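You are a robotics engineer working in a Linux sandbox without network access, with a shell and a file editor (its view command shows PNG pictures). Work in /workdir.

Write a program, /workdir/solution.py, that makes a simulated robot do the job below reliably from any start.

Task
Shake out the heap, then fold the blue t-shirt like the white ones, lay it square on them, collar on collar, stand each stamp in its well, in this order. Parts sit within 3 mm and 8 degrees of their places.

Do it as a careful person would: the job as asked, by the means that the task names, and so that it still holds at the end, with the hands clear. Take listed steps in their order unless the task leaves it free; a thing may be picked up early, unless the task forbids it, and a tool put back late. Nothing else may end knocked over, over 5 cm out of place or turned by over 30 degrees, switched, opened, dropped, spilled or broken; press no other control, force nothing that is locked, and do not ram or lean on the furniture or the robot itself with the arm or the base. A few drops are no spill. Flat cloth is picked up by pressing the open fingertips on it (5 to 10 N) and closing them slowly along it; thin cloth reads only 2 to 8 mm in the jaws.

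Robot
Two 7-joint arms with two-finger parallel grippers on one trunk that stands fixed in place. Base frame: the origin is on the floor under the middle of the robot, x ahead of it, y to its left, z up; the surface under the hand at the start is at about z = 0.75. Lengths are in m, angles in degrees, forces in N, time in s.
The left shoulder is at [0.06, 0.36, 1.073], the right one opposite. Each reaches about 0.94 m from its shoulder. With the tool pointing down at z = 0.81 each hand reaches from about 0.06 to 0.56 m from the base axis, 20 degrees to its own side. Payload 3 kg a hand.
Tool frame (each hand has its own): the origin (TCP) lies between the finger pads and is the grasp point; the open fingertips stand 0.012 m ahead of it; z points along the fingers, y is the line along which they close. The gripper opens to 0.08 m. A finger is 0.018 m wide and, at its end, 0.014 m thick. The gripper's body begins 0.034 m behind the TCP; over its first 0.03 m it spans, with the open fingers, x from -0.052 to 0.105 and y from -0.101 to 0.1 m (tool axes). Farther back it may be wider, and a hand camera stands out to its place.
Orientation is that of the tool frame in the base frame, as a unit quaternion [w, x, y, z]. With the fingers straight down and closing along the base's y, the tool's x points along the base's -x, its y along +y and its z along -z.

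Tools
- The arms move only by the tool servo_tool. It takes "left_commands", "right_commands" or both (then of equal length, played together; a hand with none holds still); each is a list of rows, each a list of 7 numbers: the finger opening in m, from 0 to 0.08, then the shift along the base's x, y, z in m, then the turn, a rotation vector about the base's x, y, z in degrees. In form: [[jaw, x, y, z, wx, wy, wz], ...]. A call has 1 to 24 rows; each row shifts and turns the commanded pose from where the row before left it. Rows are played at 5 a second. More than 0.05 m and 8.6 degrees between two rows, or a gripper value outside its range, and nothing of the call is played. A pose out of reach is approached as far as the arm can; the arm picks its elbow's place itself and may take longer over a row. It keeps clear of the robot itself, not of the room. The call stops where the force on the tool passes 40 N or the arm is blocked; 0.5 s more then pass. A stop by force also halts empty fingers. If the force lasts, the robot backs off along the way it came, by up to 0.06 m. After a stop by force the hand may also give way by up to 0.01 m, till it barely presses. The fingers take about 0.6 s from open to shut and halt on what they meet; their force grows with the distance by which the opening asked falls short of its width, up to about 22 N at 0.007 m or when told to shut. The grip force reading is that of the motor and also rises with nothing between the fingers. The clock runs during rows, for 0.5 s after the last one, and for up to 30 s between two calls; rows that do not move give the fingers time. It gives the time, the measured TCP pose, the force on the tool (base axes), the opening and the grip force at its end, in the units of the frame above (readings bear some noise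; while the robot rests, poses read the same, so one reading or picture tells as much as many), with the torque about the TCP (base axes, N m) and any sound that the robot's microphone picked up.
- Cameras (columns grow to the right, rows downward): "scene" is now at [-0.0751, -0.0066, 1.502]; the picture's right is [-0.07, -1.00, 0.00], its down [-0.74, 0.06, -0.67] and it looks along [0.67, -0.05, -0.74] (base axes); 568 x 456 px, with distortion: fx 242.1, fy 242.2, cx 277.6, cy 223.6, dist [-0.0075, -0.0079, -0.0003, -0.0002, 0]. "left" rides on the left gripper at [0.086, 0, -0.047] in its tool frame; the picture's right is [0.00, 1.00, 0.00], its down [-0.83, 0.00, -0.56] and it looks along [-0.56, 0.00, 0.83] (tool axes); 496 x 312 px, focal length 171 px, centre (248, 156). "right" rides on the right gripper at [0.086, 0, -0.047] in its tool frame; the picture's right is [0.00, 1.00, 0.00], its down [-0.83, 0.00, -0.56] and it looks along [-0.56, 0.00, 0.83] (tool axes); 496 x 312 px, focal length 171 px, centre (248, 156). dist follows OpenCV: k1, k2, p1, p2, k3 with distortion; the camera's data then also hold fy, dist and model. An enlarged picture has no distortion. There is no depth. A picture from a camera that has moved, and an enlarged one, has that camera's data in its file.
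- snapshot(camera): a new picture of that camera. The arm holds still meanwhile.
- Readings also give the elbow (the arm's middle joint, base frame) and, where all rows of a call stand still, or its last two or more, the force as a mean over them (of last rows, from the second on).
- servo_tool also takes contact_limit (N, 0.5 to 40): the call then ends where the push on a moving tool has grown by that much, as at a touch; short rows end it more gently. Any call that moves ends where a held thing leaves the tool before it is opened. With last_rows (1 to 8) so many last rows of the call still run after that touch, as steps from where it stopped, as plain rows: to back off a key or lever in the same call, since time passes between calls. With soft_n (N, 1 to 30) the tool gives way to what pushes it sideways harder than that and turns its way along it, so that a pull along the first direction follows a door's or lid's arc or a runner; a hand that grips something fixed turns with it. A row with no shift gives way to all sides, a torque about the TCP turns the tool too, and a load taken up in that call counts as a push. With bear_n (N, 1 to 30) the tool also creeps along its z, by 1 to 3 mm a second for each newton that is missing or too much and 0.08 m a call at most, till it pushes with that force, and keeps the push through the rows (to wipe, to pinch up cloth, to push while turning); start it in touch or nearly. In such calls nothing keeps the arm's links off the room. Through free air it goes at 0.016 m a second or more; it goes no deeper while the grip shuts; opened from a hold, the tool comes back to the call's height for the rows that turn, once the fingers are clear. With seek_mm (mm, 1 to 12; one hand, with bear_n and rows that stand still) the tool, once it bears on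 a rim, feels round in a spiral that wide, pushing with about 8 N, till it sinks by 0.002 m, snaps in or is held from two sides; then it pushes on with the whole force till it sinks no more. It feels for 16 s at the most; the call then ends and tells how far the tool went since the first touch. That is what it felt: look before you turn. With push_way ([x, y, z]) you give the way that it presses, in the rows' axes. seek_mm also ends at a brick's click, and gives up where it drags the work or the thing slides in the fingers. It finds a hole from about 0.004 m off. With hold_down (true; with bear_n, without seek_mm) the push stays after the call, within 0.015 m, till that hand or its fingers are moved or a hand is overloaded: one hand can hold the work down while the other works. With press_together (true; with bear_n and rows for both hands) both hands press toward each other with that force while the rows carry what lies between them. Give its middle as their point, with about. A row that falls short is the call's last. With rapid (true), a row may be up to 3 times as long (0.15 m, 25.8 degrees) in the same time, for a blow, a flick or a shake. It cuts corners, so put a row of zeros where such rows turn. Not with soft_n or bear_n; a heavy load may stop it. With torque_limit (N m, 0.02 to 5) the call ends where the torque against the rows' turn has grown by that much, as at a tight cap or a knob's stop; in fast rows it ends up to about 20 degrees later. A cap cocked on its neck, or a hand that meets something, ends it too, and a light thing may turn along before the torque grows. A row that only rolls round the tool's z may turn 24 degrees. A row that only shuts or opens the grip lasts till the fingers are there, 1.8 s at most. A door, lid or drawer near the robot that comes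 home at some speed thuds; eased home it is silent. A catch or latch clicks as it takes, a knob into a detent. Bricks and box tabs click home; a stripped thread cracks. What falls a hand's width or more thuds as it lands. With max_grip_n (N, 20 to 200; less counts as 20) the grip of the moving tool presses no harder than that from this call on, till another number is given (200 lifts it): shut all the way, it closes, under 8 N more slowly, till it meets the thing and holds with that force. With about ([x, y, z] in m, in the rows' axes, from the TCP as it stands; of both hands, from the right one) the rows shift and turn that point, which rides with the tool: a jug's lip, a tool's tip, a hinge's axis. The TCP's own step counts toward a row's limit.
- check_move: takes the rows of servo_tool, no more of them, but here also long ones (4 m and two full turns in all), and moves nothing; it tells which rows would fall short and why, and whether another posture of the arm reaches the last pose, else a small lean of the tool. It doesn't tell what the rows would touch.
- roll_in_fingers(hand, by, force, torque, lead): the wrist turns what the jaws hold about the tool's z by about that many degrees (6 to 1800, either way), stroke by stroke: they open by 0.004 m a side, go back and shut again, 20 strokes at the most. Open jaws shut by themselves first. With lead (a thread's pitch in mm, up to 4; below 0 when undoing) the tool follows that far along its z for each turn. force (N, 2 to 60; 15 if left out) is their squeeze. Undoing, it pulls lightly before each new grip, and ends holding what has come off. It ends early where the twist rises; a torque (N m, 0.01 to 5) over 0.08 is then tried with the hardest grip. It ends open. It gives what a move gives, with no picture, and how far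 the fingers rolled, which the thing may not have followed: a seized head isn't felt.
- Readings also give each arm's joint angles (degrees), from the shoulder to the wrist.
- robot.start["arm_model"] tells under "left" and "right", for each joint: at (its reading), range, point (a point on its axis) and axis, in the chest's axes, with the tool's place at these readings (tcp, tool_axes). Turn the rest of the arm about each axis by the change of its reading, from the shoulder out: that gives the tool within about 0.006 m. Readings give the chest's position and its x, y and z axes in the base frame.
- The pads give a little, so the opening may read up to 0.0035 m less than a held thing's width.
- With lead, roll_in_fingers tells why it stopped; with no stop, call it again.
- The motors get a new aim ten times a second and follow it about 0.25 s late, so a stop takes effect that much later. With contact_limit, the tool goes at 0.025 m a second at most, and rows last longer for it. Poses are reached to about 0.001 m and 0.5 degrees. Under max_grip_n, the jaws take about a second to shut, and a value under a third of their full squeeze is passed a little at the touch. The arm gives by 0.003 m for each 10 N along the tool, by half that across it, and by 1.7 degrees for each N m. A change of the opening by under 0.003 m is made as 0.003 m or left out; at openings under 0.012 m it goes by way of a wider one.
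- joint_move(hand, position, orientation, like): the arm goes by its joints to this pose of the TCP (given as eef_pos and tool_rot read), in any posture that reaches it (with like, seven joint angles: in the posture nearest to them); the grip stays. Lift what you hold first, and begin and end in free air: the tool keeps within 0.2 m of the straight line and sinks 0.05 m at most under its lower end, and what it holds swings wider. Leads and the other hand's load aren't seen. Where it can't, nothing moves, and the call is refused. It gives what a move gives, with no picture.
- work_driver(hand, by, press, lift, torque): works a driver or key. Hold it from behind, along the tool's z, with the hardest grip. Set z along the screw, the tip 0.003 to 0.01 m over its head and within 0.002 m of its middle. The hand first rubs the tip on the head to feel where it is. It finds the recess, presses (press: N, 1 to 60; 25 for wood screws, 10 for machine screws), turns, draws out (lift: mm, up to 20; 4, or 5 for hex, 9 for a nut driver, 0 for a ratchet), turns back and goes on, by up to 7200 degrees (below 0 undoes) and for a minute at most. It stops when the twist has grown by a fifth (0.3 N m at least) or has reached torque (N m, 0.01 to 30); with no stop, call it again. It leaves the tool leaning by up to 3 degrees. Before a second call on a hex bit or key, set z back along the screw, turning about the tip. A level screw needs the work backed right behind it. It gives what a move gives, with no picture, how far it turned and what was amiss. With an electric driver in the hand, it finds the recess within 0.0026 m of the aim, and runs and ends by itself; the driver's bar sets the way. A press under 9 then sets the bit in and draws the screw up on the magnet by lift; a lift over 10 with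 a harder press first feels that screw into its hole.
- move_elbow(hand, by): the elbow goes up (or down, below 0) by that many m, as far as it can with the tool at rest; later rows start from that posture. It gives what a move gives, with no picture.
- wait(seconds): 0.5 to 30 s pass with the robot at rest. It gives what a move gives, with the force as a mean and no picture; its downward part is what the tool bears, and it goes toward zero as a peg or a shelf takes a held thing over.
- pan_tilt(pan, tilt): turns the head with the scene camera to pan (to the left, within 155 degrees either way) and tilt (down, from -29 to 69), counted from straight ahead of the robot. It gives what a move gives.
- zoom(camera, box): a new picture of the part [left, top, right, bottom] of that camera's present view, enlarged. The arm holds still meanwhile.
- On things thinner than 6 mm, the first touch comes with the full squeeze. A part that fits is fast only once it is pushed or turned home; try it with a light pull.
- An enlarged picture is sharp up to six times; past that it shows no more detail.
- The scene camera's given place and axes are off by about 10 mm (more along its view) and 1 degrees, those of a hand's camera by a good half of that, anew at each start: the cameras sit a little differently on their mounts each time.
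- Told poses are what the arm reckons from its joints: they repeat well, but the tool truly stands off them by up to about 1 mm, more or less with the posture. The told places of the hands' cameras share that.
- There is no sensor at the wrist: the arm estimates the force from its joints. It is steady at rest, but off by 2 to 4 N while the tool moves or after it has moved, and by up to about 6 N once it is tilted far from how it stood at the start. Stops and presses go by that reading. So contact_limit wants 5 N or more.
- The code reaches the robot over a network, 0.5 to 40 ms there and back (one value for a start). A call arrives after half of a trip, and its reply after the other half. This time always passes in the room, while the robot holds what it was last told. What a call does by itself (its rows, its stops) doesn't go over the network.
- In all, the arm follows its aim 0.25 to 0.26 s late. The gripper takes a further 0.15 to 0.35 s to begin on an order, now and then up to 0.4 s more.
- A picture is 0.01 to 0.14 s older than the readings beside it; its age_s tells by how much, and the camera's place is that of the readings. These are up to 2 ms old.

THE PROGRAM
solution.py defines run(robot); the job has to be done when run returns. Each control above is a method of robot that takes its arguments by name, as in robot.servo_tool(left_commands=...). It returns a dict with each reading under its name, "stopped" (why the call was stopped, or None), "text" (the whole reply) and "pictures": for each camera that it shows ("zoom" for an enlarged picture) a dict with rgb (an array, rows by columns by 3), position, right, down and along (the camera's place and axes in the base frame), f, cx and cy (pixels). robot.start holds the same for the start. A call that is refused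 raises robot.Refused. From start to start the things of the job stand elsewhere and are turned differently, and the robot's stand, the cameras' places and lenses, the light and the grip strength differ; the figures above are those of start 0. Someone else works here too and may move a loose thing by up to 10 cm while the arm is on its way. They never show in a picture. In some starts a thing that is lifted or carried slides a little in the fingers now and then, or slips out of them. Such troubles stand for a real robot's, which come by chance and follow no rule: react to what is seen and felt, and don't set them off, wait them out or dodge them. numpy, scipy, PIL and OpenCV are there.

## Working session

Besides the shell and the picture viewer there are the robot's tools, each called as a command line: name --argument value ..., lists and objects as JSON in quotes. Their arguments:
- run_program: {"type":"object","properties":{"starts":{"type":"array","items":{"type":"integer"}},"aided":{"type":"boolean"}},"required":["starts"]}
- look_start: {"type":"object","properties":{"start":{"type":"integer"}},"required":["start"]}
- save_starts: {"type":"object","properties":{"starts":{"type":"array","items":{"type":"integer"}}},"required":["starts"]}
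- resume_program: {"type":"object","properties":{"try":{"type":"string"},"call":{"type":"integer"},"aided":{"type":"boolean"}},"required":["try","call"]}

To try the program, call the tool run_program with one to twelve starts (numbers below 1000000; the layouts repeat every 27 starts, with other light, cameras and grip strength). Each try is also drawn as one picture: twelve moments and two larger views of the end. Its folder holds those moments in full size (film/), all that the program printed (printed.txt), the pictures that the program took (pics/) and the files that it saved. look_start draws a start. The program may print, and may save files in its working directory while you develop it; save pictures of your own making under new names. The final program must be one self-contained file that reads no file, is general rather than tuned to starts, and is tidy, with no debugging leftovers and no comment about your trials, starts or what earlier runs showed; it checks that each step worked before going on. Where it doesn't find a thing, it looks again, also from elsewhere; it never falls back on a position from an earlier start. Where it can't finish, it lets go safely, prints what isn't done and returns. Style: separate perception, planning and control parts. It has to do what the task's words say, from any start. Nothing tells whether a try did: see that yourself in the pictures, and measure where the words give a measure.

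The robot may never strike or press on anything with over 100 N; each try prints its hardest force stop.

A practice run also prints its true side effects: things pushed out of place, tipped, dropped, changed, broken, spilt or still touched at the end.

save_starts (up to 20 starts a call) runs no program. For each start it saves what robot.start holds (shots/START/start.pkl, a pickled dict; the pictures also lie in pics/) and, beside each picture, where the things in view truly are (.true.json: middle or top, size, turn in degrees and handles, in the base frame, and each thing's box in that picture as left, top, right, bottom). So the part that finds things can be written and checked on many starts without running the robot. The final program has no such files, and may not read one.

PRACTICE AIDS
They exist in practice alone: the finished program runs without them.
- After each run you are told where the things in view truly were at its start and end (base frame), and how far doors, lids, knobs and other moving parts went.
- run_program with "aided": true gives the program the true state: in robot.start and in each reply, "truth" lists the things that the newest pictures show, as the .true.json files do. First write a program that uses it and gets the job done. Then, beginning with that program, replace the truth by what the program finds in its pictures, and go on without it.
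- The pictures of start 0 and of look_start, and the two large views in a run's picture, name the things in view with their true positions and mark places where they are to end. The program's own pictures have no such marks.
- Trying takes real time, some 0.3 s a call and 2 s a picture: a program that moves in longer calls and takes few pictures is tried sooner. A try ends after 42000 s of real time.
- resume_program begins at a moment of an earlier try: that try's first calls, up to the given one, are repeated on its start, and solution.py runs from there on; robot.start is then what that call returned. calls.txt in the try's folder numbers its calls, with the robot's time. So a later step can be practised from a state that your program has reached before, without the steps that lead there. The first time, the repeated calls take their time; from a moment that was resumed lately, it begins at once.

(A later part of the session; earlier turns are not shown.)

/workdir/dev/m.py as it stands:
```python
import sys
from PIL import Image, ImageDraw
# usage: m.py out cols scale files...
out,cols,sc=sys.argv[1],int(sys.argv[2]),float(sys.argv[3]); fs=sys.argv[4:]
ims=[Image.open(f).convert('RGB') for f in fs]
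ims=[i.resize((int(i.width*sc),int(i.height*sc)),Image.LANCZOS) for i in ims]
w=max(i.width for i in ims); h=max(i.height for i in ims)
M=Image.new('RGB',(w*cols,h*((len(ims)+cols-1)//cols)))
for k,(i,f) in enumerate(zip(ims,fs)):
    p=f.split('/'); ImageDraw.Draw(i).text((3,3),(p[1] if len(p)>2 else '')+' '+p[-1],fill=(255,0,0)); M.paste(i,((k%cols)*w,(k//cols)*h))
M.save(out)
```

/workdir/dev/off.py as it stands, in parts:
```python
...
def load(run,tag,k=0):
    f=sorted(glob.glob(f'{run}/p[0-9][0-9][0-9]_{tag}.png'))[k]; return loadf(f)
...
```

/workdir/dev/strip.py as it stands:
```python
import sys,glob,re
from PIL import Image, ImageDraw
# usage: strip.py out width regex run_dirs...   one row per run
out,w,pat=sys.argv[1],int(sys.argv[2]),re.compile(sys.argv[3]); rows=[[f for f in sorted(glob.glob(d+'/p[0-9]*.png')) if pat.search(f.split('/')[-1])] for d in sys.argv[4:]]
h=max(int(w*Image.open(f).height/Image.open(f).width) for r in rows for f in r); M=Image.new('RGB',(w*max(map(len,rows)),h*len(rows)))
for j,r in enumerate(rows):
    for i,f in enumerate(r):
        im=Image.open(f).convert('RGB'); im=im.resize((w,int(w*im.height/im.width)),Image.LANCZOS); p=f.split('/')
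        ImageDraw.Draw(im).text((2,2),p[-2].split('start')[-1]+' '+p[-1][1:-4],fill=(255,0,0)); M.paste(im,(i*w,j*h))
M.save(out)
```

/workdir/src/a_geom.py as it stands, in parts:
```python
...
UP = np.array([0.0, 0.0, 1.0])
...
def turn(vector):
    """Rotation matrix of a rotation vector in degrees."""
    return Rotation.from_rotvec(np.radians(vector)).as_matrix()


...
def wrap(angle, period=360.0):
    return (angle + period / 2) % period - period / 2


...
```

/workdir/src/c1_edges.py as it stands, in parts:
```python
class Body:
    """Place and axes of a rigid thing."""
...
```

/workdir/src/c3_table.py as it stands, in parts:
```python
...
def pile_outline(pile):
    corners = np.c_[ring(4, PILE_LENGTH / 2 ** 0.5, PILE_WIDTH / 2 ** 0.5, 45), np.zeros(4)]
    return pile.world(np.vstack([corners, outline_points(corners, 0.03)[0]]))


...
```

```bash
cd /workdir; cat dev/lib0.py dev/ctl0.py; ls runs/005_start14 runs/007_start15 runs/008_start15
```

```text
import numpy as np, time, pickle, json
from scipy.spatial.transform import Rotation as Rot
def q2R(q): return Rot.from_quat([q[1],q[2],q[3],q[0]]).as_matrix()
def R2q(R):
    q=Rot.from_matrix(R).as_quat(); return [float(q[3]),float(q[0]),float(q[1]),float(q[2])]
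def rv(v): return Rot.from_rotvec(np.radians(v)).as_matrix()
DOWN=np.diag([-1.,1,-1])
def down(yaw=0,lean=(0,0)):
    # lean: direction (deg about base) the fingers point toward
    return rv([lean[1],-lean[0],0])@rv([0,0,yaw])@DOWN
class B:
    def __init__(s,robot):
        s.r=robot; s.last=dict(robot.start); s.jaw={h:min(0.08,s.last[h+'_width']) if s.last[h+'_finger_force']<3 else 0.0 for h in('left','right')}
    def take(s,r):
        s.last.update(r); 
        if r.get('stopped'): print('STOP',r['stopped'])
        return r
    def p(s,h): return np.array(s.last[h+'_eef_pos'])
    def R(s,h): return q2R(s.last[h+'_tool_rot'])
    def move(s,step=0.04,ang=8,still=0,n=None,**kw):
        T={h:kw.pop(h) for h in('left','right') if h in kw}
        D={}; N=1
        for h,(p,R,j) in T.items():
            dp=np.zeros(3) if p is None else np.array(p)-s.p(h)
            dr=np.zeros(3) if R is None else np.degrees(Rot.from_matrix(R@s.R(h).T).as_rotvec())
            if j is not None: s.jaw[h]=j
            D[h]=np.r_[dp,dr]; N=max(N,int(np.ceil(np.linalg.norm(dp)/step)),int(np.ceil(np.linalg.norm(dr)/ang)))
        N=max(N,n or 0)
        rows={h:[[s.jaw[h]]+list(map(float,d/N))]*N+[[s.jaw[h]]+[0]*6]*still for h,d in D.items()}
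        return s.rows(rows,**kw)
    def rows(s,rows,**kw):
        N=len(next(iter(rows.values())))
        for i in range(0,N,24):
            r=s.take(s.r.servo_tool(**{h+'_commands':[list(map(float,x)) for x in v[i:i+24]] for h,v in rows.items()},**kw))
            if r['stopped']: break
        return r
    def truth(s,r,name='blue'):
        for t in r.get('truth',[]) if isinstance(r.get('truth'),list) else r.get('truth',{}).get('things',[]):
            if name in t['name']: return t
    def log(s,tag):
        if not hasattr(s,'t0'): s.t0=time.time()
        L=s.last
        print(f"[{tag}] t={L['time_s']} real={time.time()-s.t0:.0f}",' | '.join(f"{h[0]} {L[h+'_eef_pos']} w={L[h+'_width']} F={L[h+'_wrist_force']}" for h in('left','right')),flush=True)
    def zoom_at(s,P,size,cam='scene',view=None):
        c=view or s.r.start['pictures'].get('scene') or s.scene
        d=np.array(P)-c['position']; z=d@c['along']; u=c['cx']+c['f']*(d@c['right'])/z; v=c['cy']+c['f']*(d@c['down'])/z
        h=c['f']*size/z/2; H,W=c['rgb'].shape[:2]
        r=s.r.zoom(camera=cam,box=[int(max(0,u-h)),int(max(0,v-h)),int(min(W,u+h)),int(min(H,v+h))])
        t=s.truth(r); print('   truth',t and {k:t[k] for k in('own_corners','neck','lies_open','top_z')})
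        return t
import time,pickle
class Arms:
    def __init__(self, robot):
        self.robot = robot
        self.state = dict(robot.start)
        self.pose, self.aim = {}, {}
        for hand in HANDS:
            p, R = self.measured(hand)
            self.aim[hand] = (p, R)
            az = heading(np.cross(UP, R[:, 1]))
            mid = heading(p - SHOULDER[hand]) + (135 if hand == "left" else -135)
            az = mid + wrap(az - mid)
            jaw = 0.0 if self.state[hand + "_finger_force"] > 5 else min(0.08, self.state[hand + "_width"])
            self.pose[hand] = Pose(p, az, np.degrees(np.arctan2(R[2, 0], -R[2, 2])), 0.0, jaw)

    def measured(self, hand):
        w, x, y, z = self.state[hand + "_tool_rot"]
        return np.array(self.state[hand + "_eef_pos"]), Rotation.from_quat([x, y, z, w]).as_matrix()

    def take(self, reply):
        self.state.update({k: v for k, v in reply.items() if k != "pictures"})
        return reply

    def run(self, *legs, **options):
        """Each leg: dict(left=Pose, right=Pose, step=m per row, rows=least number of rows)."""
        hands = [h for h in HANDS if any(h in leg for leg in legs)]
        now = dict(self.pose); path = []
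        for leg in legs:
            step = leg.get("step", 0.048); spin = leg.get("spin", 8.0 if step <= 0.05 else 15.0)
            n = leg.get("rows", 1)
            for h in hands:
                a, b = now[h], leg.get(h, now[h])
                n = max(n, np.ceil(np.linalg.norm(b.p - a.p) / step - 1e-6),
                        np.ceil((np.hypot(b.az - a.az, b.lean - a.lean) + abs(b.roll - a.roll)) / spin))
            path += [{h: now[h].toward(leg.get(h, now[h]), (i + 1) / n) for h in hands} for i in range(int(n))]
            now.update(path[-1])
        while path:
            part, path = path[:24], path[24:]
            rows = {h: [] for h in hands}
            for poses in part:
                for h, pose in poses.items():
                    p, R = self.aim[h]
                    rows[h].append([float(v) for v in (pose.jaw, *(pose.p - p), *turn_vector(pose.R @ R.T))])
                    self.aim[h], self.pose[h] = (pose.p, pose.R), pose
            table = np.concatenate([rows[h] for h in hands])
            rapid = np.linalg.norm(table[:, 1:4], axis=1).max() > 0.0499 or np.linalg.norm(table[:, 4:], axis=1).max() > 8.55
            reply = self.take(self.robot.servo_tool(**{h + "_commands": rows[h] for h in hands}, **({"rapid": True} if rapid else {}), **options))
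            short = False
            for h in hands:
                p, R = self.measured(h)
                e=np.linalg.norm(p - self.aim[h][0]); er=np.linalg.norm(turn_vector(R @ self.aim[h][1].T))
                if reply["stopped"] or e > 0.014 or er > 5:
                    LOG('   !!',h,str(reply['stopped'])[:150],'err',round(e,3),round(er,1))
                    self.aim[h], self.pose[h], short = (p, R), self.pose[h].fitted(p, R), True
            if short:
                return False
        return True
T0=time.time()
def LOG(*a):
    with open('log.txt','a') as f: print(*a,file=f)
class Dev:
    def __init__(s,robot):
        s.r=robot; s.a=Arms(robot); s.n=0; s.scene=robot.start.get('pictures',{}).get('scene') or robot.snapshot(camera='scene')['pictures']['scene']; s.T={}
        s.note(robot.start)
    def note(s,r):
        for t in r.get('truth') or []:
            if t['name']!='folded white t-shirt' or t['centre'][2]>0.77: s.T[t['name']]=t
    def log(s,tag):
        L=s.a.state
        LOG(f"[{tag}] t={L['time_s']} real={time.time()-T0:.0f}",' | '.join(f"{h[0]} {L[h+'_eef_pos']} w={L[h+'_width']} F={L[h+'_wrist_force']} q={np.round(L[h+'_joint angles']).astype(int).tolist()}" for h in HANDS))
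    def keep(s,tag,r,cam):
        s.note(r); s.n+=1; pic=list(r['pictures'].values())[0]
        cv2.imwrite(f'p{s.n:03d}_{tag}.png',pic['rgb'][...,::-1])
        pickle.dump(dict(cam=cam,pic={k:v for k,v in pic.items() if k!='rgb'},state={k:v for k,v in s.a.state.items() if k not in('pictures','text','truth','arm_model')},truth=dict(s.T)),open(f'p{s.n:03d}_{tag}.pkl','wb'))
        return pic
    def snap(s,tag,cam): return s.keep(tag,s.r.snapshot(camera=cam),cam)
    def zoom(s,tag,P,size,cam='scene',view=None):
        c=view or s.scene
        d=np.array(P)-c['position']; z=d@c['along']; u=c['cx']+c['f']*(d@c['right'])/z; v=c['cy']+c['f']*(d@c['down'])/z
        H,W=c['rgb'].shape[:2]; h=min(c['f']*size/z/2,H/2); w=h*W/H
        u=np.clip(u,w,W-w); v=np.clip(v,h,H-h)
        return s.keep(tag,s.r.zoom(camera=cam,box=[int(u-w),int(v-h),int(u+w),int(v+h)]),cam)
    def shirt(s,tag,P,size):
        s.pic=s.zoom(tag,P,size); t=s.T['blue t-shirt']; LOG('   truth',tag,{k:t[k] for k in('own_corners','neck','lies_open','top_z')})
        return np.array(t['own_corners']+[t['neck']])
runs/005_start14:
calls.txt
film
film.png
log.txt
p001_sc_board.pkl
p001_sc_board.png
p002_sc_all.pkl
p002_sc_all.png
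p003_sc_pile.pkl
p003_sc_pile.png
p004_L0.pkl
p004_L0.png
p005_L0_rou.pkl
p005_L0_rou.png
p006_L0_squ.pkl
p006_L0_squ.png
p007_L0_tri.pkl
p007_L0_tri.png
p008_L0_hex.pkl
p008_L0_hex.png
p009_L0_ova.pkl
p009_L0_ova.png
p010_L0_holder.pkl
p010_L0_holder.png
p011_R0.pkl
p011_R0.png
p012_R0_pile.pkl
p012_R0_pile.png
p013_L1.pkl
p013_L1.png
p014_L1_rou.pkl
p014_L1_rou.png
p015_L1_squ.pkl
p015_L1_squ.png
p016_L1_tri.pkl
p016_L1_tri.png
p017_L1_hex.pkl
p017_L1_hex.png
p018_L1_ova.pkl
p018_L1_ova.png
p019_L1_holder.pkl
p019_L1_holder.png
p020_R1.pkl
p020_R1.png
p021_R1_pile.pkl
p021_R1_pile.png
p022_L2.pkl
p022_L2.png
p023_L2_rou.pkl
p023_L2_rou.png
p024_L2_squ.pkl
p024_L2_squ.png
p025_L2_tri.pkl
p025_L2_tri.png
p026_L2_hex.pkl
p026_L2_hex.png
p027_L2_ova.pkl
p027_L2_ova.png
p028_L2_holder.pkl
p028_L2_holder.png
p029_R2.pkl
p029_R2.png
p030_R2_pile.pkl
p030_R2_pile.png
p031_sc_board.pkl
p031_sc_board.png
p032_sc_all.pkl
p032_sc_all.png
p033_sc_pile.pkl
p033_sc_pile.png
p034_heap.pkl
p034_heap.png
p035_hang.pkl
p035_hang.png
p036_lay1.pkl
p036_lay1.png
p037_hang.pkl
p037_hang.png
p038_lay2.pkl
p038_lay2.png
p039_spread.pkl
p039_spread.png
p040_taut.pkl
p040_taut.png
p041_diag.pkl
p041_diag.png
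p042_spread.pkl
p042_spread.png
p043_taut.pkl
p043_taut.png
p044_flat1.pkl
p044_flat1.png
p045_top1.pkl
p045_top1.png
p046_top1z.pkl
p046_top1z.png
pics
printed.txt
solution.py

runs/007_start15:
calls.txt
film
film.png
log.txt
p001_unflop_mid.pkl
p001_unflop_mid.png
p002_flat.pkl
p002_flat.png
p003_flatz.pkl
p003_flatz.png
p004_side1_mid.pkl
p004_side1_mid.png
p005_side1.pkl
p005_side1.png
p006_side1z.pkl
p006_side1z.png
p007_side-1_mid.pkl
p007_side-1_mid.png
p008_side-1.pkl
p008_side-1.png
p009_side-1z.pkl
p009_side-1z.png
p010_hem_mid.pkl
p010_hem_mid.png
p011_packet.pkl
p011_packet.png
p012_packetz.pkl
p012_packetz.png
p013_hang.pkl
p013_hang.png
p014_turned.pkl
p014_turned.png
p015_drape.pkl
p015_drape.png
p016_pile.pkl
p016_pile.png
p017_pilez.pkl
p017_pilez.png
p018_end.pkl
p018_end.png
pics
printed.txt
solution.py

runs/008_start15:
calls.txt
film
film.png
log.txt
p001_hem_mid.pkl
p001_hem_mid.png
p002_packet.pkl
p002_packet.png
p003_packetz.pkl
p003_packetz.png
p004_hang.pkl
p004_hang.png
p005_turned.pkl
p005_turned.png
p006_drape.pkl
p006_drape.png
p007_pile.pkl
p007_pile.png
p008_pilez.pkl
p008_pilez.png
p009_end.pkl
p009_end.png
pics
printed.txt
solution.py
```

```bash
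cd /workdir; python dev/strip.py v/a.png 200 'heap|hang|lay|spread|taut|diag|flat1' runs/005_start{14,9,2,15,16,21}; python -c "
from PIL import Image; print(Image.open('v/a.png').size)"; grep -h "^\[" runs/005_start14/log.txt | cut -c1-60
```

```text
(2200, 954)
[view] t=2.0 real=9 l [0.6179, 0.1279, 0.9697] w=0.0799 F=[-
[view] t=4.9 real=21 l [0.6558, 0.1343, 0.9717] w=0.0799 F=[
[view] t=7.1 real=33 l [0.6413, 0.1261, 0.9716] w=0.0799 F=[
[top] t=18.7 real=266 l [0.4202, 0.3603, 1.0798] w=0.0799 F=
[hang] t=20.9 real=322 l [0.4202, 0.3598, 1.08] w=0.0799 F=[
[laid] t=24.2 real=435 l [0.4201, 0.3598, 1.0801] w=0.0799 F
[released] t=26.2 real=487 l [0.4203, 0.3597, 1.08] w=0.0799
[pinched] t=38.6 real=776 l [0.4199, 0.3602, 1.0798] w=0.079
[hang] t=41.5 real=887 l [0.4197, 0.3598, 1.0799] w=0.0799 F
[laid] t=44.4 real=1035 l [0.4193, 0.3599, 1.0799] w=0.0799 
[released] t=46.5 real=1097 l [0.4196, 0.3599, 1.0799] w=0.0
[pinched] t=60.5 real=2059 l [0.5186, -0.2022, 0.8429] w=0.0
[spread] t=62.9 real=2338 l [0.5854, 0.0052, 1.2499] w=0.004
[taut] t=66.2 real=2510 l [0.5847, 0.0611, 1.2499] w=0.0041 
[shaken] t=68.7 real=2596 l [0.5832, 0.0546, 1.2504] w=0.004
[pairlaid] t=71.9 real=2830 l [0.8282, 0.0523, 0.8019] w=0.0
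[released] t=74.5 real=3004 l [0.83, 0.0556, 0.8] w=0.0039 F
[pinched] t=83.4 real=3257 l [0.8299, 0.0556, 0.8002] w=0.00
[spread] t=85.6 real=3312 l [0.5848, 0.0058, 1.2508] w=0.003
[taut] t=87.0 real=3342 l [0.585, 0.0182, 1.2501] w=0.0039 F
[shaken] t=90.3 real=3407 l [0.585, 0.0101, 1.2503] w=0.0039
[pairlaid] t=94.2 real=3485 l [0.83, 0.0102, 0.7998] w=0.003
[released] t=96.9 real=3519 l [0.83, 0.0105, 0.9299] w=0.039
```

View /workdir/v/a.png

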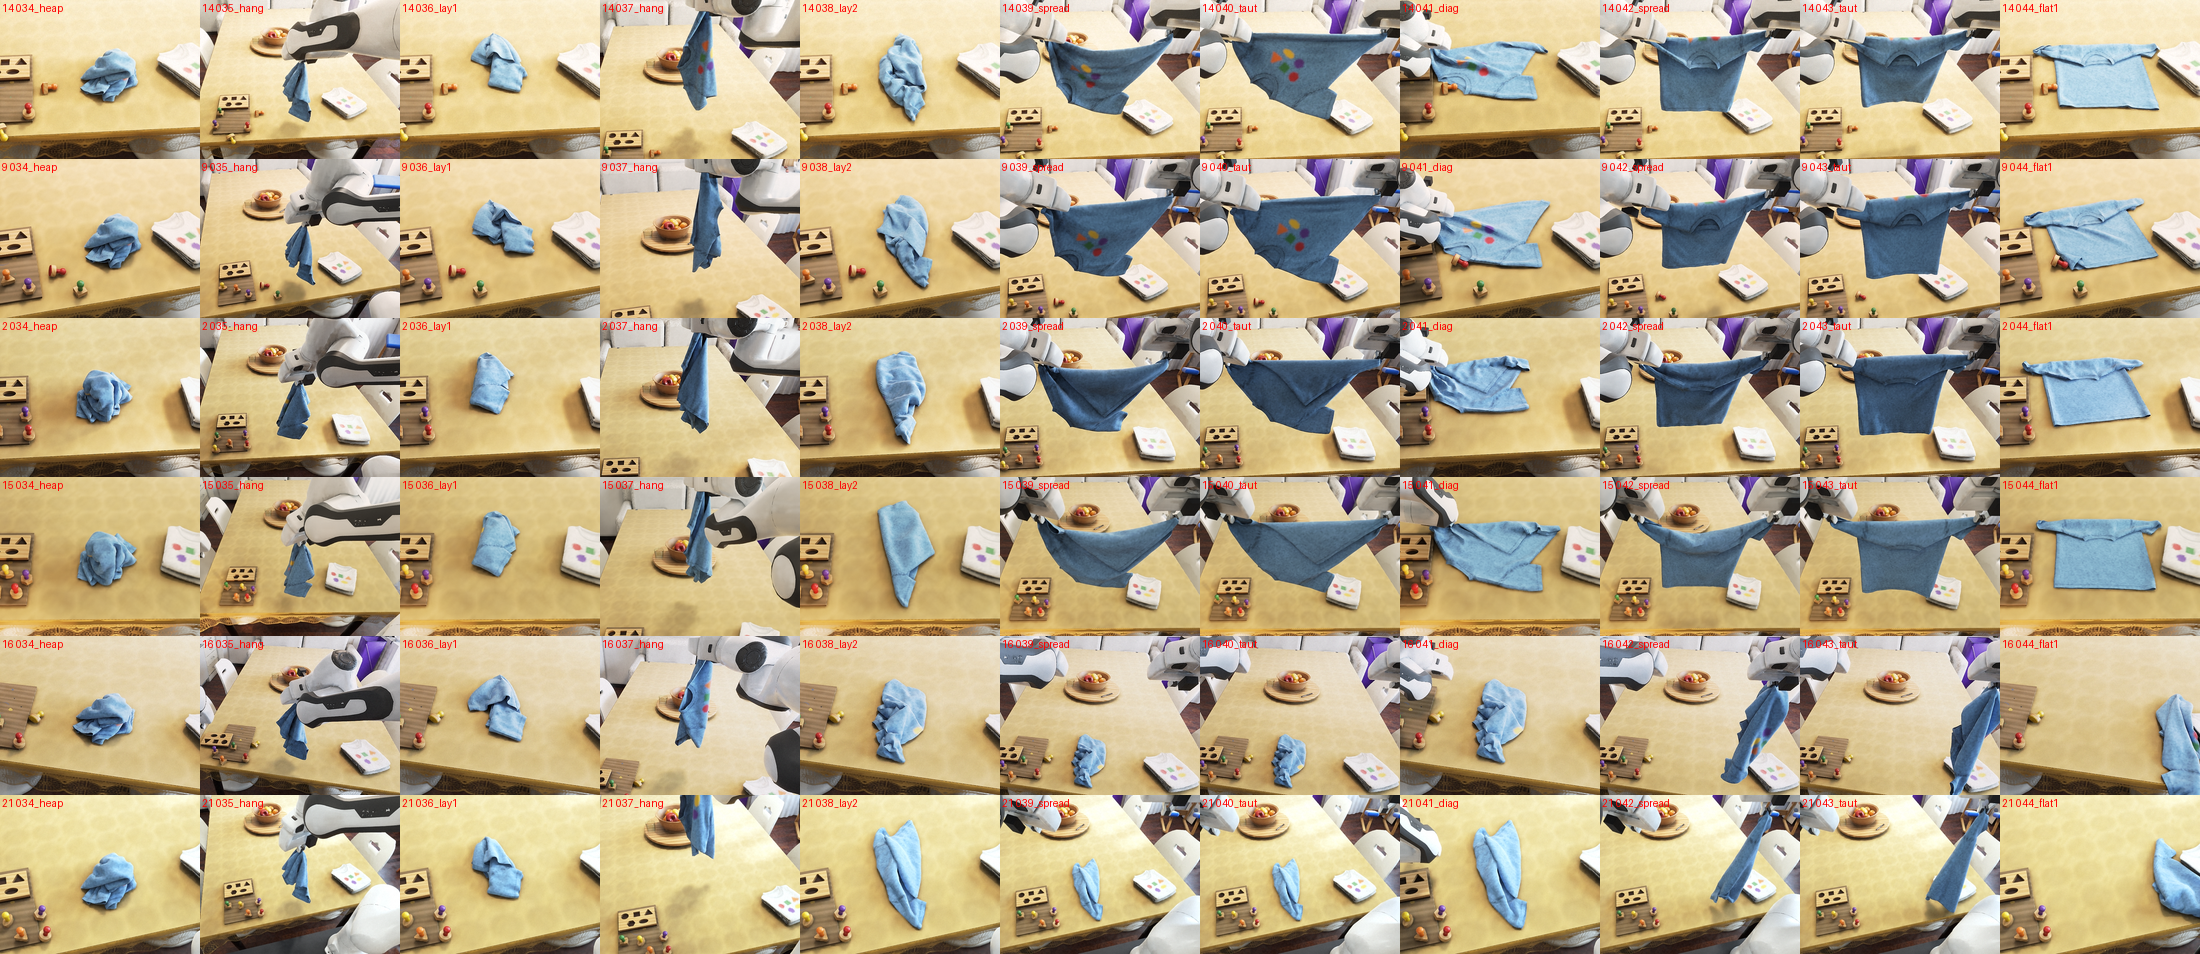

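```bash
cd /workdir; python dev/strip.py v/a.png 200 'heap|hang|lay|spread|taut|diag|flat' runs/005_start{0,17,22,7,10,23}; python dev/m.py v/b.png 3 1.0 runs/007_start15/p003_flatz.png runs/007_start15/p006_side1z.png runs/007_start15/p009_side-1z.png runs/008_start15/p003_packetz.png runs/008_start15/p008_pilez.png runs/005_start15/p012_R0_pile.png
```

```text
(no output)
```

View /workdir/v/a.png

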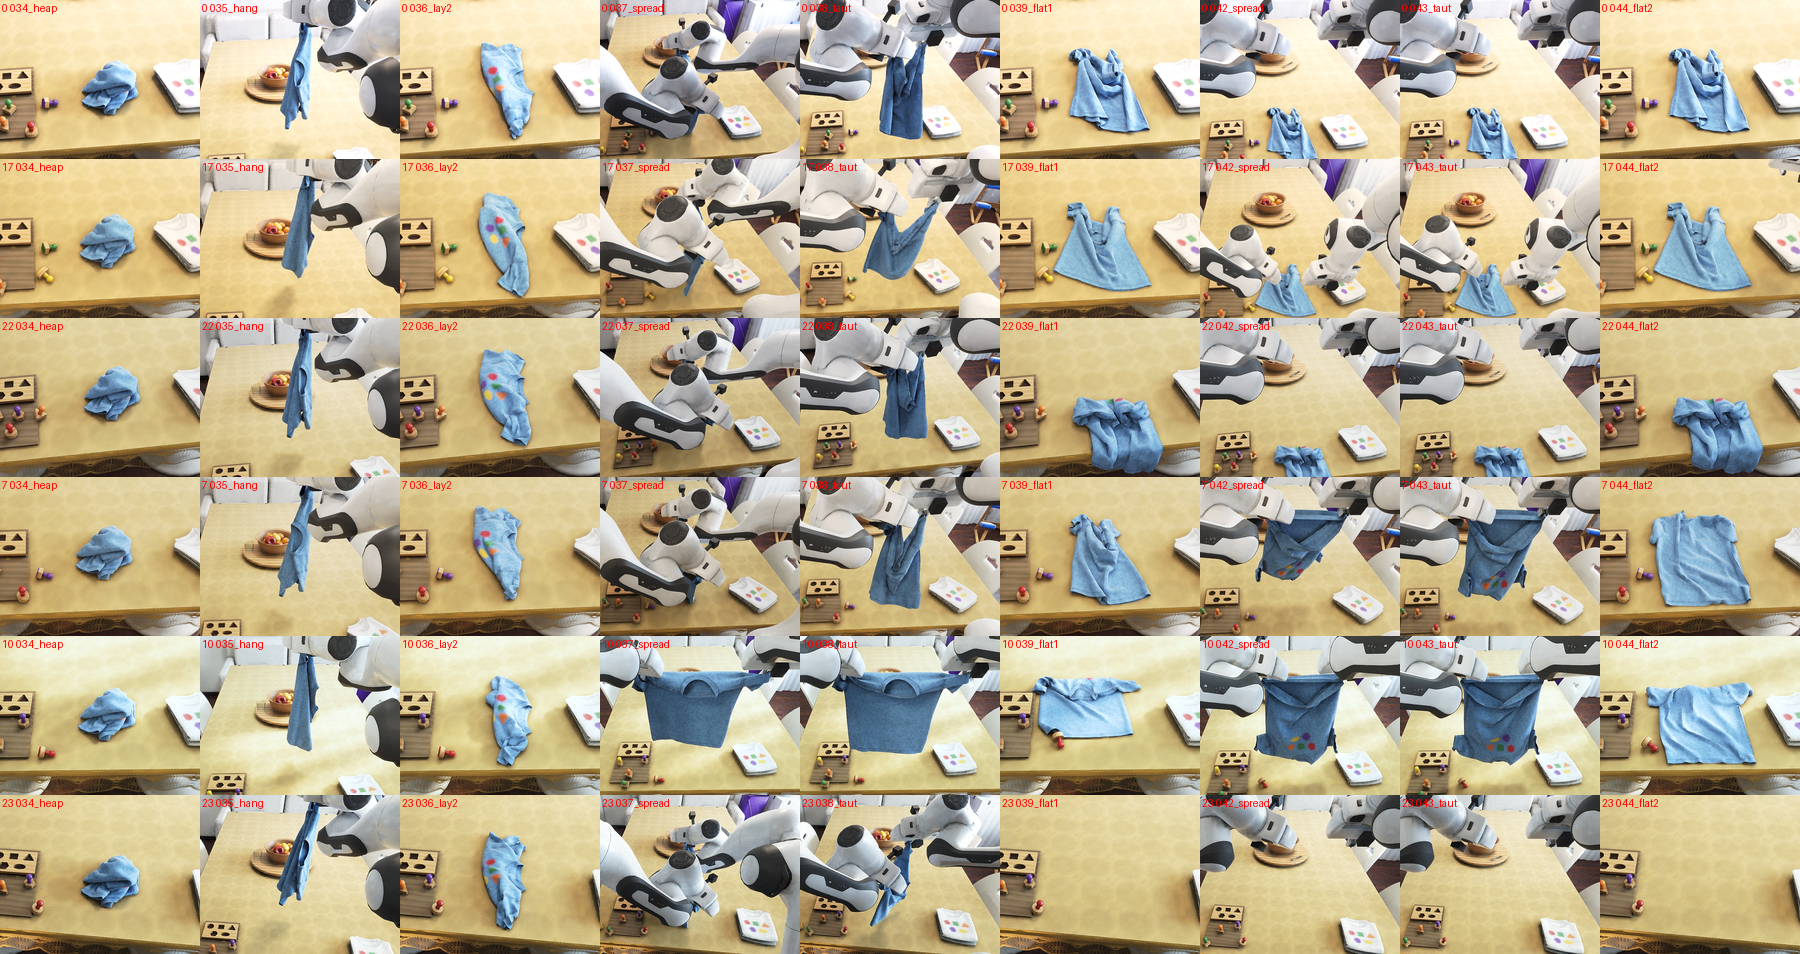

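View /workdir/v/b.png

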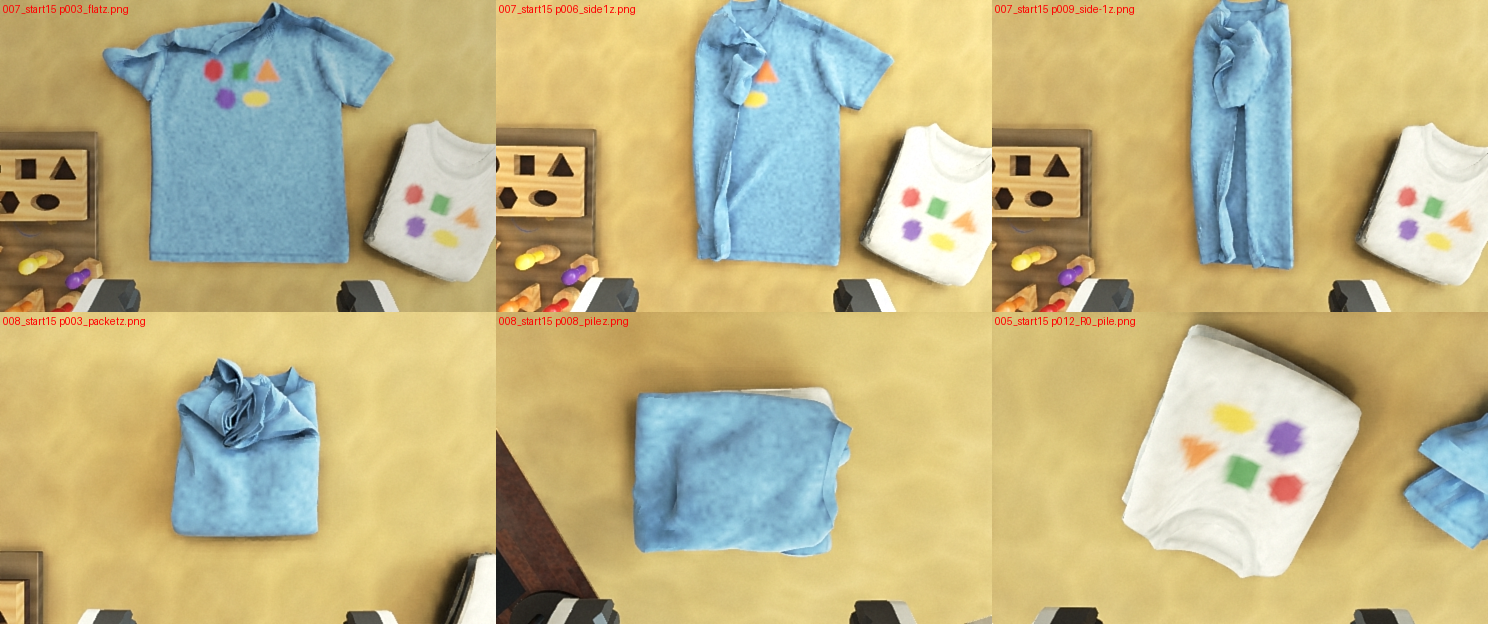

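```bash
cd /workdir; cat dev/mock.py dev/ids.py; ls shots/0 shots/0/pics; cat > /tmp/t.py <<'E'
exec(open('dev/off.py').read())
import json
for s in range(27):
    T=json.load(open(f'shots/{s}/pics/000_scene.true.json')); T=T if isinstance(T,list) else T['things']
    g=lambda n:[t for t in T if t['name']==n]
    b=g('stamp board')[0]; h=g('stamp holder')[0]; p=max(g('folded white t-shirt'),key=lambda t:t['centre'][2]); sh=g('blue t-shirt')[0]
    o=np.array(b['centre'][:2])-[0.576,0.126]; psi=wrap(p['yaw']+90)
    P=pile_outline(Body(p['centre'],turn(psi*UP)))[:4,:2]; k=np.argmax(P[:,1])
    print(s,o.round(3),'holder',(np.array(h['centre'][:2])-o).round(3),h['yaw'],'pile',(np.array(p['centre'][:2])-o).round(3),round(psi),'leftmost',(P[k]-o).round(3),'corridor',round(b['centre'][1]-0.095-P[k,1],3),'c2',(np.array(sh['own_corners'][2][:2])-o).round(3))
E
python /tmp/t.py
```

```text
import pickle,json,sys,os,numpy as np
from scipy.spatial.transform import Rotation as Rot
class Mock:
    class Refused(Exception): pass
    def __init__(s,sid):
        s.start=pickle.load(open(f'/workdir/shots/{sid}/start.pkl','rb'))
        s.start['truth']=json.load(open(f'/workdir/shots/{sid}/pics/000_scene.true.json'))['things']
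        s.s=dict(s.start); s.calls=0
    def servo_tool(s,left_commands=None,right_commands=None,rapid=False,**k):
        s.calls+=1; m=3 if rapid else 1
        for h,rows in(('left',left_commands),('right',right_commands)):
            if rows is None: continue
            assert 1<=len(rows)<=24; n=len(rows)
            for r in rows:
                assert 0<=r[0]<=0.08 and np.linalg.norm(r[1:4])<=0.05*m and np.linalg.norm(r[4:])<=8.6*m,r
                s.s[h+'_eef_pos']=list(np.round(np.array(s.s[h+'_eef_pos'])+r[1:4],5).tolist()); w,x,y,z=s.s[h+'_tool_rot']
                q=(Rot.from_rotvec(np.radians(r[4:]))*Rot.from_quat([x,y,z,w])).as_quat(); s.s[h+'_tool_rot']=[q[3],*q[:3]]; s.s[h+'_width']=max(r[0],0.004)
        s.s['time_s']=round(s.s['time_s']+0.5+0.2*n,1); return dict(s.s,pictures={})
    def snapshot(s,camera): return dict(s.s,pictures={camera:s.start['pictures'][camera]})
    def zoom(s,camera,box):
        H,W=s.start['pictures'][camera]['rgb'].shape[:2]
        return dict(s.s,pictures={'zoom':s.start['pictures'][camera]})
    def wait(s,seconds): return dict(s.s)
    def pan_tilt(s,pan,tilt): return dict(s.s)
if __name__=='__main__':
    src=open('/workdir/solution.py').read(); os.makedirs('/tmp/mock',exist_ok=True); os.chdir('/tmp/mock')
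    for sid in sys.argv[1:]:
        os.system('rm -f /tmp/mock/*'); G={}; exec(compile(src,'/workdir/solution.py','exec'),G); m=Mock(int(sid)); G['run'](m); print(sid,'ok',m.s['time_s'],m.calls)
IDS={3: [0.5774, 0.1509, 1.0313, 0.5096, -0.287, 1.0152], 39: [0.6049, 0.2387, 1.0305, 0.6143, -0.2937, 1.1144], 23: [0.4834, 0.3112, 1.0754, 0.5571, -0.1275, 1.0699], 33: [0.5946, 0.2408, 1.0397, 0.6124, -0.2589, 1.0848], 8: [0.6226, 0.2811, 1.0543, 0.4949, -0.2031, 1.0963], 5: [0.4931, 0.29, 1.0423, 0.5748, -0.1828, 1.0331], 17: [0.5945, 0.2476, 1.0293, 0.5144, -0.1981, 1.0561], 35: [0.5795, 0.2439, 1.0746, 0.4969, -0.182, 1.0848], 26: [0.4954, 0.2329, 1.0387, 0.528, -0.1566, 1.0423], 27: [0.4817, 0.1961, 1.0501, 0.5818, -0.251, 1.0261], 21: [0.6331, 0.2938, 1.0263, 0.5254, -0.2788, 1.0247], 9: [0.6789, 0.1048, 1.0843, 0.5223, -0.3112, 1.0646], 2: [0.5642, 0.2811, 1.043, 0.5387, -0.1812, 1.0284], 11: [0.5583, 0.2498, 1.0407, 0.4752, -0.223, 1.0412], 25: [0.5567, 0.1929, 1.0314, 0.6066, -0.3295, 1.034], 13: [0.4568, 0.2934, 1.1114, 0.4976, -0.1727, 1.09], 6: [0.4824, 0.2489, 1.0767, 0.5437, -0.1961, 1.0244], 14: [0.5934, 0.1834, 1.0668, 0.6015, -0.2971, 1.1003], 19: [0.4963, 0.169, 1.0195, 0.5798, -0.2664, 1.0444], 29: [0.6147, 0.3103, 1.0441, 0.5388, -0.2828, 1.0392], 30: [0.6658, 0.2072, 1.123, 0.4738, -0.2843, 1.0153], 24: [0.6052, 0.1866, 1.0469, 0.4924, -0.3364, 1.0434], 36: [0.6627, 0.1855, 1.0703, 0.4858, -0.2398, 1.0914], 7: [0.5909, 0.2139, 1.117, 0.5067, -0.2506, 1.1172], 0: [0.6162, 0.2257, 1.0711, 0.5378, -0.2389, 1.1002], 31: [0.4908, 0.3424, 1.0814, 0.524, -0.1112, 1.0417], 22: [0.4717, 0.2124, 1.0902, 0.6043, -0.2647, 1.0833], 20: [0.4454, 0.3265, 1.0438, 0.5308, -0.1537, 1.0533], 10: [0.4756, 0.2623, 1.0527, 0.6391, -0.2175, 1.0556], 18: [0.5932, 0.2112, 1.067,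 0.6134, -0.1742, 1.1022], 15: [0.4186, 0.297, 1.0873, 0.5549, -0.1603, 1.0722], 32: [0.5577, 0.3134, 1.1118, 0.5716, -0.1265, 1.0138], 37: [0.5684, 0.3551, 1.0403, 0.6584, -0.1102, 1.0957], 12: [0.6521, 0.1742, 1.0615, 0.5454, -0.2268, 1.1119], 16: [0.4945, 0.3606, 1.1024, 0.4085, -0.0397, 1.0676], 4: [0.5341, 0.3779, 1.0934, 0.5552, -0.1035, 1.0921], 38: [0.5511, 0.2461, 1.0157, 0.4641, -0.2258, 1.0948], 1: [0.6616, 0.1641, 1.0719, 0.5511, -0.2965, 1.1152], 28: [0.5177, 0.2087, 1.0681, 0.5437, -0.3612, 1.0229], 34: [0.6273, 0.2454, 1.1063, 0.5137, -0.1674, 1.0289]}
def start_id(robot):
    v=np.array(robot.start['left_eef_pos']+robot.start['right_eef_pos'])
    return min(IDS,key=lambda k:np.abs(v-IDS[k]).sum())
shots/0:
pics
start.pkl

shots/0/pics:
000_left.json
000_left.png
000_left.true.json
000_right.json
000_right.png
000_right.true.json
000_scene.json
000_scene.png
000_scene.true.json
0 [0. 0.] holder [0.646 0.126] -90.0 pile [ 0.588 -0.493] 7 leftmost [ 0.69  -0.385] corridor 0.416 c2 [ 0.547 -0.14 ]Traceback (most recent call last):
  File "/tmp/t.py", line 6, in <module>
    b=g('stamp board')[0]; h=g('stamp holder')[0]; p=max(g('folded white t-shirt'),key=lambda t:t['centre'][2]); sh=g('blue t-shirt')[0]
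                                                     ~~~^^^^^^^^^^^^^^^^^^^^^^^^^^^^^^^^^^^^^^^^^^^^^^^^^^^^^^^
ValueError: max() iterable argument is empty
```

```bash
cd /workdir; cat > dev/layouts.py <<'E'
import json
def truths(s):
    T=[]
    for c in('scene','right','left'):
        try: T+=json.load(open(f'/workdir/shots/{s}/pics/000_{c}.true.json'))['things']
        except Exception: pass
    return T
def layout(s):
    T=truths(s)+(truths(s+27) if s+27<40 else [])
    g=lambda n:[t for t in T if t['name']==n]
    return g('stamp board')[0],g('stamp holder')[0],max(g('folded white t-shirt'),key=lambda t:t['centre'][2]),g('blue t-shirt')[0]
E
cat > /tmp/t.py <<'E'
exec(open('dev/off.py').read()); exec(open('dev/layouts.py').read())
for s in range(27):
    b,h,p,sh=layout(s)
    o=np.array(b['centre'][:2])-[0.576,0.126]; psi=wrap(p['yaw']+90)
    P=pile_outline(Body(p['centre'],turn(psi*UP)))[:4,:2]; k=np.argmax(P[:,1])
    print(s,o.round(2),'holder',(np.array(h['centre'][:2])-o).round(3),h['yaw'],'pile',(np.array(p['centre'][:2])-o).round(2),round(psi),'left',(P[k]-o).round(2),'cor',round(b['centre'][1]-0.095-P[k,1],2),'AB'[sh['own_corners'][2][1]-o[1]<-0.2])
E
python /tmp/t.py
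```

```text
Traceback (most recent call last):
  File "/tmp/t.py", line 6, in <module>
    print(s,o.round(2),'holder',(np.array(h['centre'][:2])-o).round(3),h['yaw'],'pile',(np.array(p['centre'][:2])-o).round(2),round(psi),'left',(P[k]-o).round(2),'cor',round(b['centre'][1]-0.095-P[k,1],2),'AB'[sh['own_corners'][2][1]-o[1]<-0.2])
                                                                                                                                                                                                             ~~~~^^^^^^^^^^^^^^^^^^^^^^^^^^^^^^^^^^^
TypeError: string indices must be integers, not 'numpy.bool'
```

```bash
cd /workdir; sed -i "s/'AB'\[sh\['own_corners'\]\[2\]\[1\]-o\[1\]<-0.2\]/'AB'[int(sh['own_corners'][2][1]-o[1]<-0.2)]/" /tmp/t.py; python /tmp/t.py
```

```text
0 [0. 0.] holder [0.646 0.126] -90.0 pile [ 0.59 -0.49] 7 left [ 0.69 -0.39] cor 0.42 A
1 [-0.05 -0.05] holder [0.646 0.126] -90.0 pile [ 0.59 -0.59] 27 left [ 0.65 -0.46] cor 0.49 A
2 [0.05 0.  ] holder [0.646 0.126] -90.0 pile [ 0.55 -0.58] -9 left [ 0.45 -0.47] cor 0.5 B
3 [ 0.   -0.05] holder [0.646 0.126] -90.0 pile [ 0.56 -0.54] 1 left [ 0.67 -0.44] cor 0.47 A
4 [0.   0.15] holder [0.646 0.126] -90.0 pile [ 0.58 -0.57] 10 left [ 0.68 -0.46] cor 0.49 A
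5 [0.05 0.1 ] holder [0.646 0.126] -90.0 pile [ 0.58 -0.51] -24 left [ 0.51 -0.38] cor 0.41 B
6 [0.05 0.05] holder [0.646 0.126] -90.0 pile [ 0.55 -0.57] 23 left [ 0.62 -0.44] cor 0.47 BTraceback (most recent call last):
  File "/tmp/t.py", line 3, in <module>
    b,h,p,sh=layout(s)
             ~~~~~~^^^
  File "<string>", line 11, in layout
ValueError: max() iterable argument is empty
```

```bash
cd /workdir; cat > dev/layouts.py <<'E'
import json,glob,pickle
def truths(s):
    T=[]
    for c in('scene','right','left'):
        try: T+=json.load(open(f'/workdir/shots/{s}/pics/000_{c}.true.json'))['things']
        except Exception: pass
    return T
def layout(s):
    T=truths(s)+(truths(s+27) if s+27<40 else [])
    for f in sorted(glob.glob(f'/workdir/runs/00[59]_start{s}/p01*.pkl'))[:3]: T+=list(pickle.load(open(f,'rb'))['truth'].values())
    g=lambda n:[t for t in T if t['name']==n]
    return g('stamp board')[0],g('stamp holder')[0],max(g('folded white t-shirt'),key=lambda t:t['centre'][2],default=None),g('blue t-shirt')[0]
E
sed -i 's/^    o=np.array/    if p is None: print(s,"no pile"); continue\n    o=np.array/' /tmp/t.py; python /tmp/t.py
```

```text
0 [0. 0.] holder [0.646 0.126] -90.0 pile [ 0.59 -0.49] 7 left [ 0.69 -0.39] cor 0.42 A
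1 [-0.05 -0.05] holder [0.646 0.126] -90.0 pile [ 0.59 -0.59] 27 left [ 0.65 -0.46] cor 0.49 A
2 [0.05 0.  ] holder [0.646 0.126] -90.0 pile [ 0.55 -0.58] -9 left [ 0.45 -0.47] cor 0.5 B
3 [ 0.   -0.05] holder [0.646 0.126] -90.0 pile [ 0.56 -0.54] 1 left [ 0.67 -0.44] cor 0.47 A
4 [0.   0.15] holder [0.646 0.126] -90.0 pile [ 0.58 -0.57] 10 left [ 0.68 -0.46] cor 0.49 A
5 [0.05 0.1 ] holder [0.646 0.126] -90.0 pile [ 0.58 -0.51] -24 left [ 0.51 -0.38] cor 0.41 B
6 [0.05 0.05] holder [0.646 0.126] -90.0 pile [ 0.55 -0.57] 23 left [ 0.62 -0.44] cor 0.47 B
7 [0. 0.] holder [0.646 0.126] -90.0 pile [ 0.57 -0.59] 33 left [ 0.62 -0.45] cor 0.48 A
8 no pile
9 [ 0.05 -0.05] holder [0.646 0.126] -90.0 pile [ 0.56 -0.48] 22 left [ 0.63 -0.35] cor 0.38 A
10 [0.05 0.1 ] holder [0.646 0.126] -90.0 pile [ 0.58 -0.53] 10 left [ 0.67 -0.42] cor 0.45 A
11 [0.05 0.  ] holder [0.646 0.126] -90.0 pile [ 0.56 -0.55] -19 left [ 0.48 -0.43] cor 0.46 B
12 [0. 0.] holder [0.646 0.126] -90.0 pile [ 0.56 -0.55] 8 left [ 0.66 -0.44] cor 0.47 A
13 no pile
14 [0.1 0. ] holder [0.646 0.126] -90.0 pile [ 0.61 -0.52] 29 left [ 0.67 -0.38] cor 0.42 A
15 [-0.05  0.1 ] holder [0.646 0.126] -90.0 pile [ 0.62 -0.51] -22 left [ 0.55 -0.38] cor 0.41 B
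16 [0.1  0.15] holder [0.559 0.24 ] 90.0 pile [ 0.58 -0.61] 28 left [ 0.64 -0.47] cor 0.5 A
17 [-0.05  0.  ] holder [0.646 0.126] -90.0 pile [ 0.58 -0.51] 21 left [ 0.65 -0.38] cor 0.41 A
18 no pile
19 [0. 0.] holder [0.646 0.126] -90.0 pile [ 0.55 -0.56] 22 left [ 0.62 -0.43] cor 0.46 B
20 [0.1 0.1] holder [0.646 0.126] -90.0 pile [ 0.57 -0.52] 24 left [ 0.64 -0.39] cor 0.42 A
21 [-0.1  0. ] holder [0.646 0.126] -90.0 pile [ 0.57 -0.61] 19 left [ 0.65 -0.48] cor 0.52 A
22 [0.   0.05] holder [0.646 0.126] -90.0 pile [ 0.57 -0.55] 9 left [ 0.66 -0.44] cor 0.47 A
23 [0.   0.05] holder [0.646 0.126] -90.0 pile [ 0.56 -0.59] -6 left [ 0.46 -0.48] cor 0.51 A
24 [ 0.   -0.05] holder [0.646 0.126] -90.0 pile [ 0.6  -0.57] 29 left [ 0.65 -0.43] cor 0.46 B
25 [-0.1  -0.05] holder [0.646 0.126] -90.0 pile [ 0.6  -0.54] -8 left [ 0.5  -0.43] cor 0.46 A
26 [0.   0.05] holder [0.646 0.126] -90.0 pile [ 0.59 -0.5 ] -25 left [ 0.52 -0.37] cor 0.4 B
```

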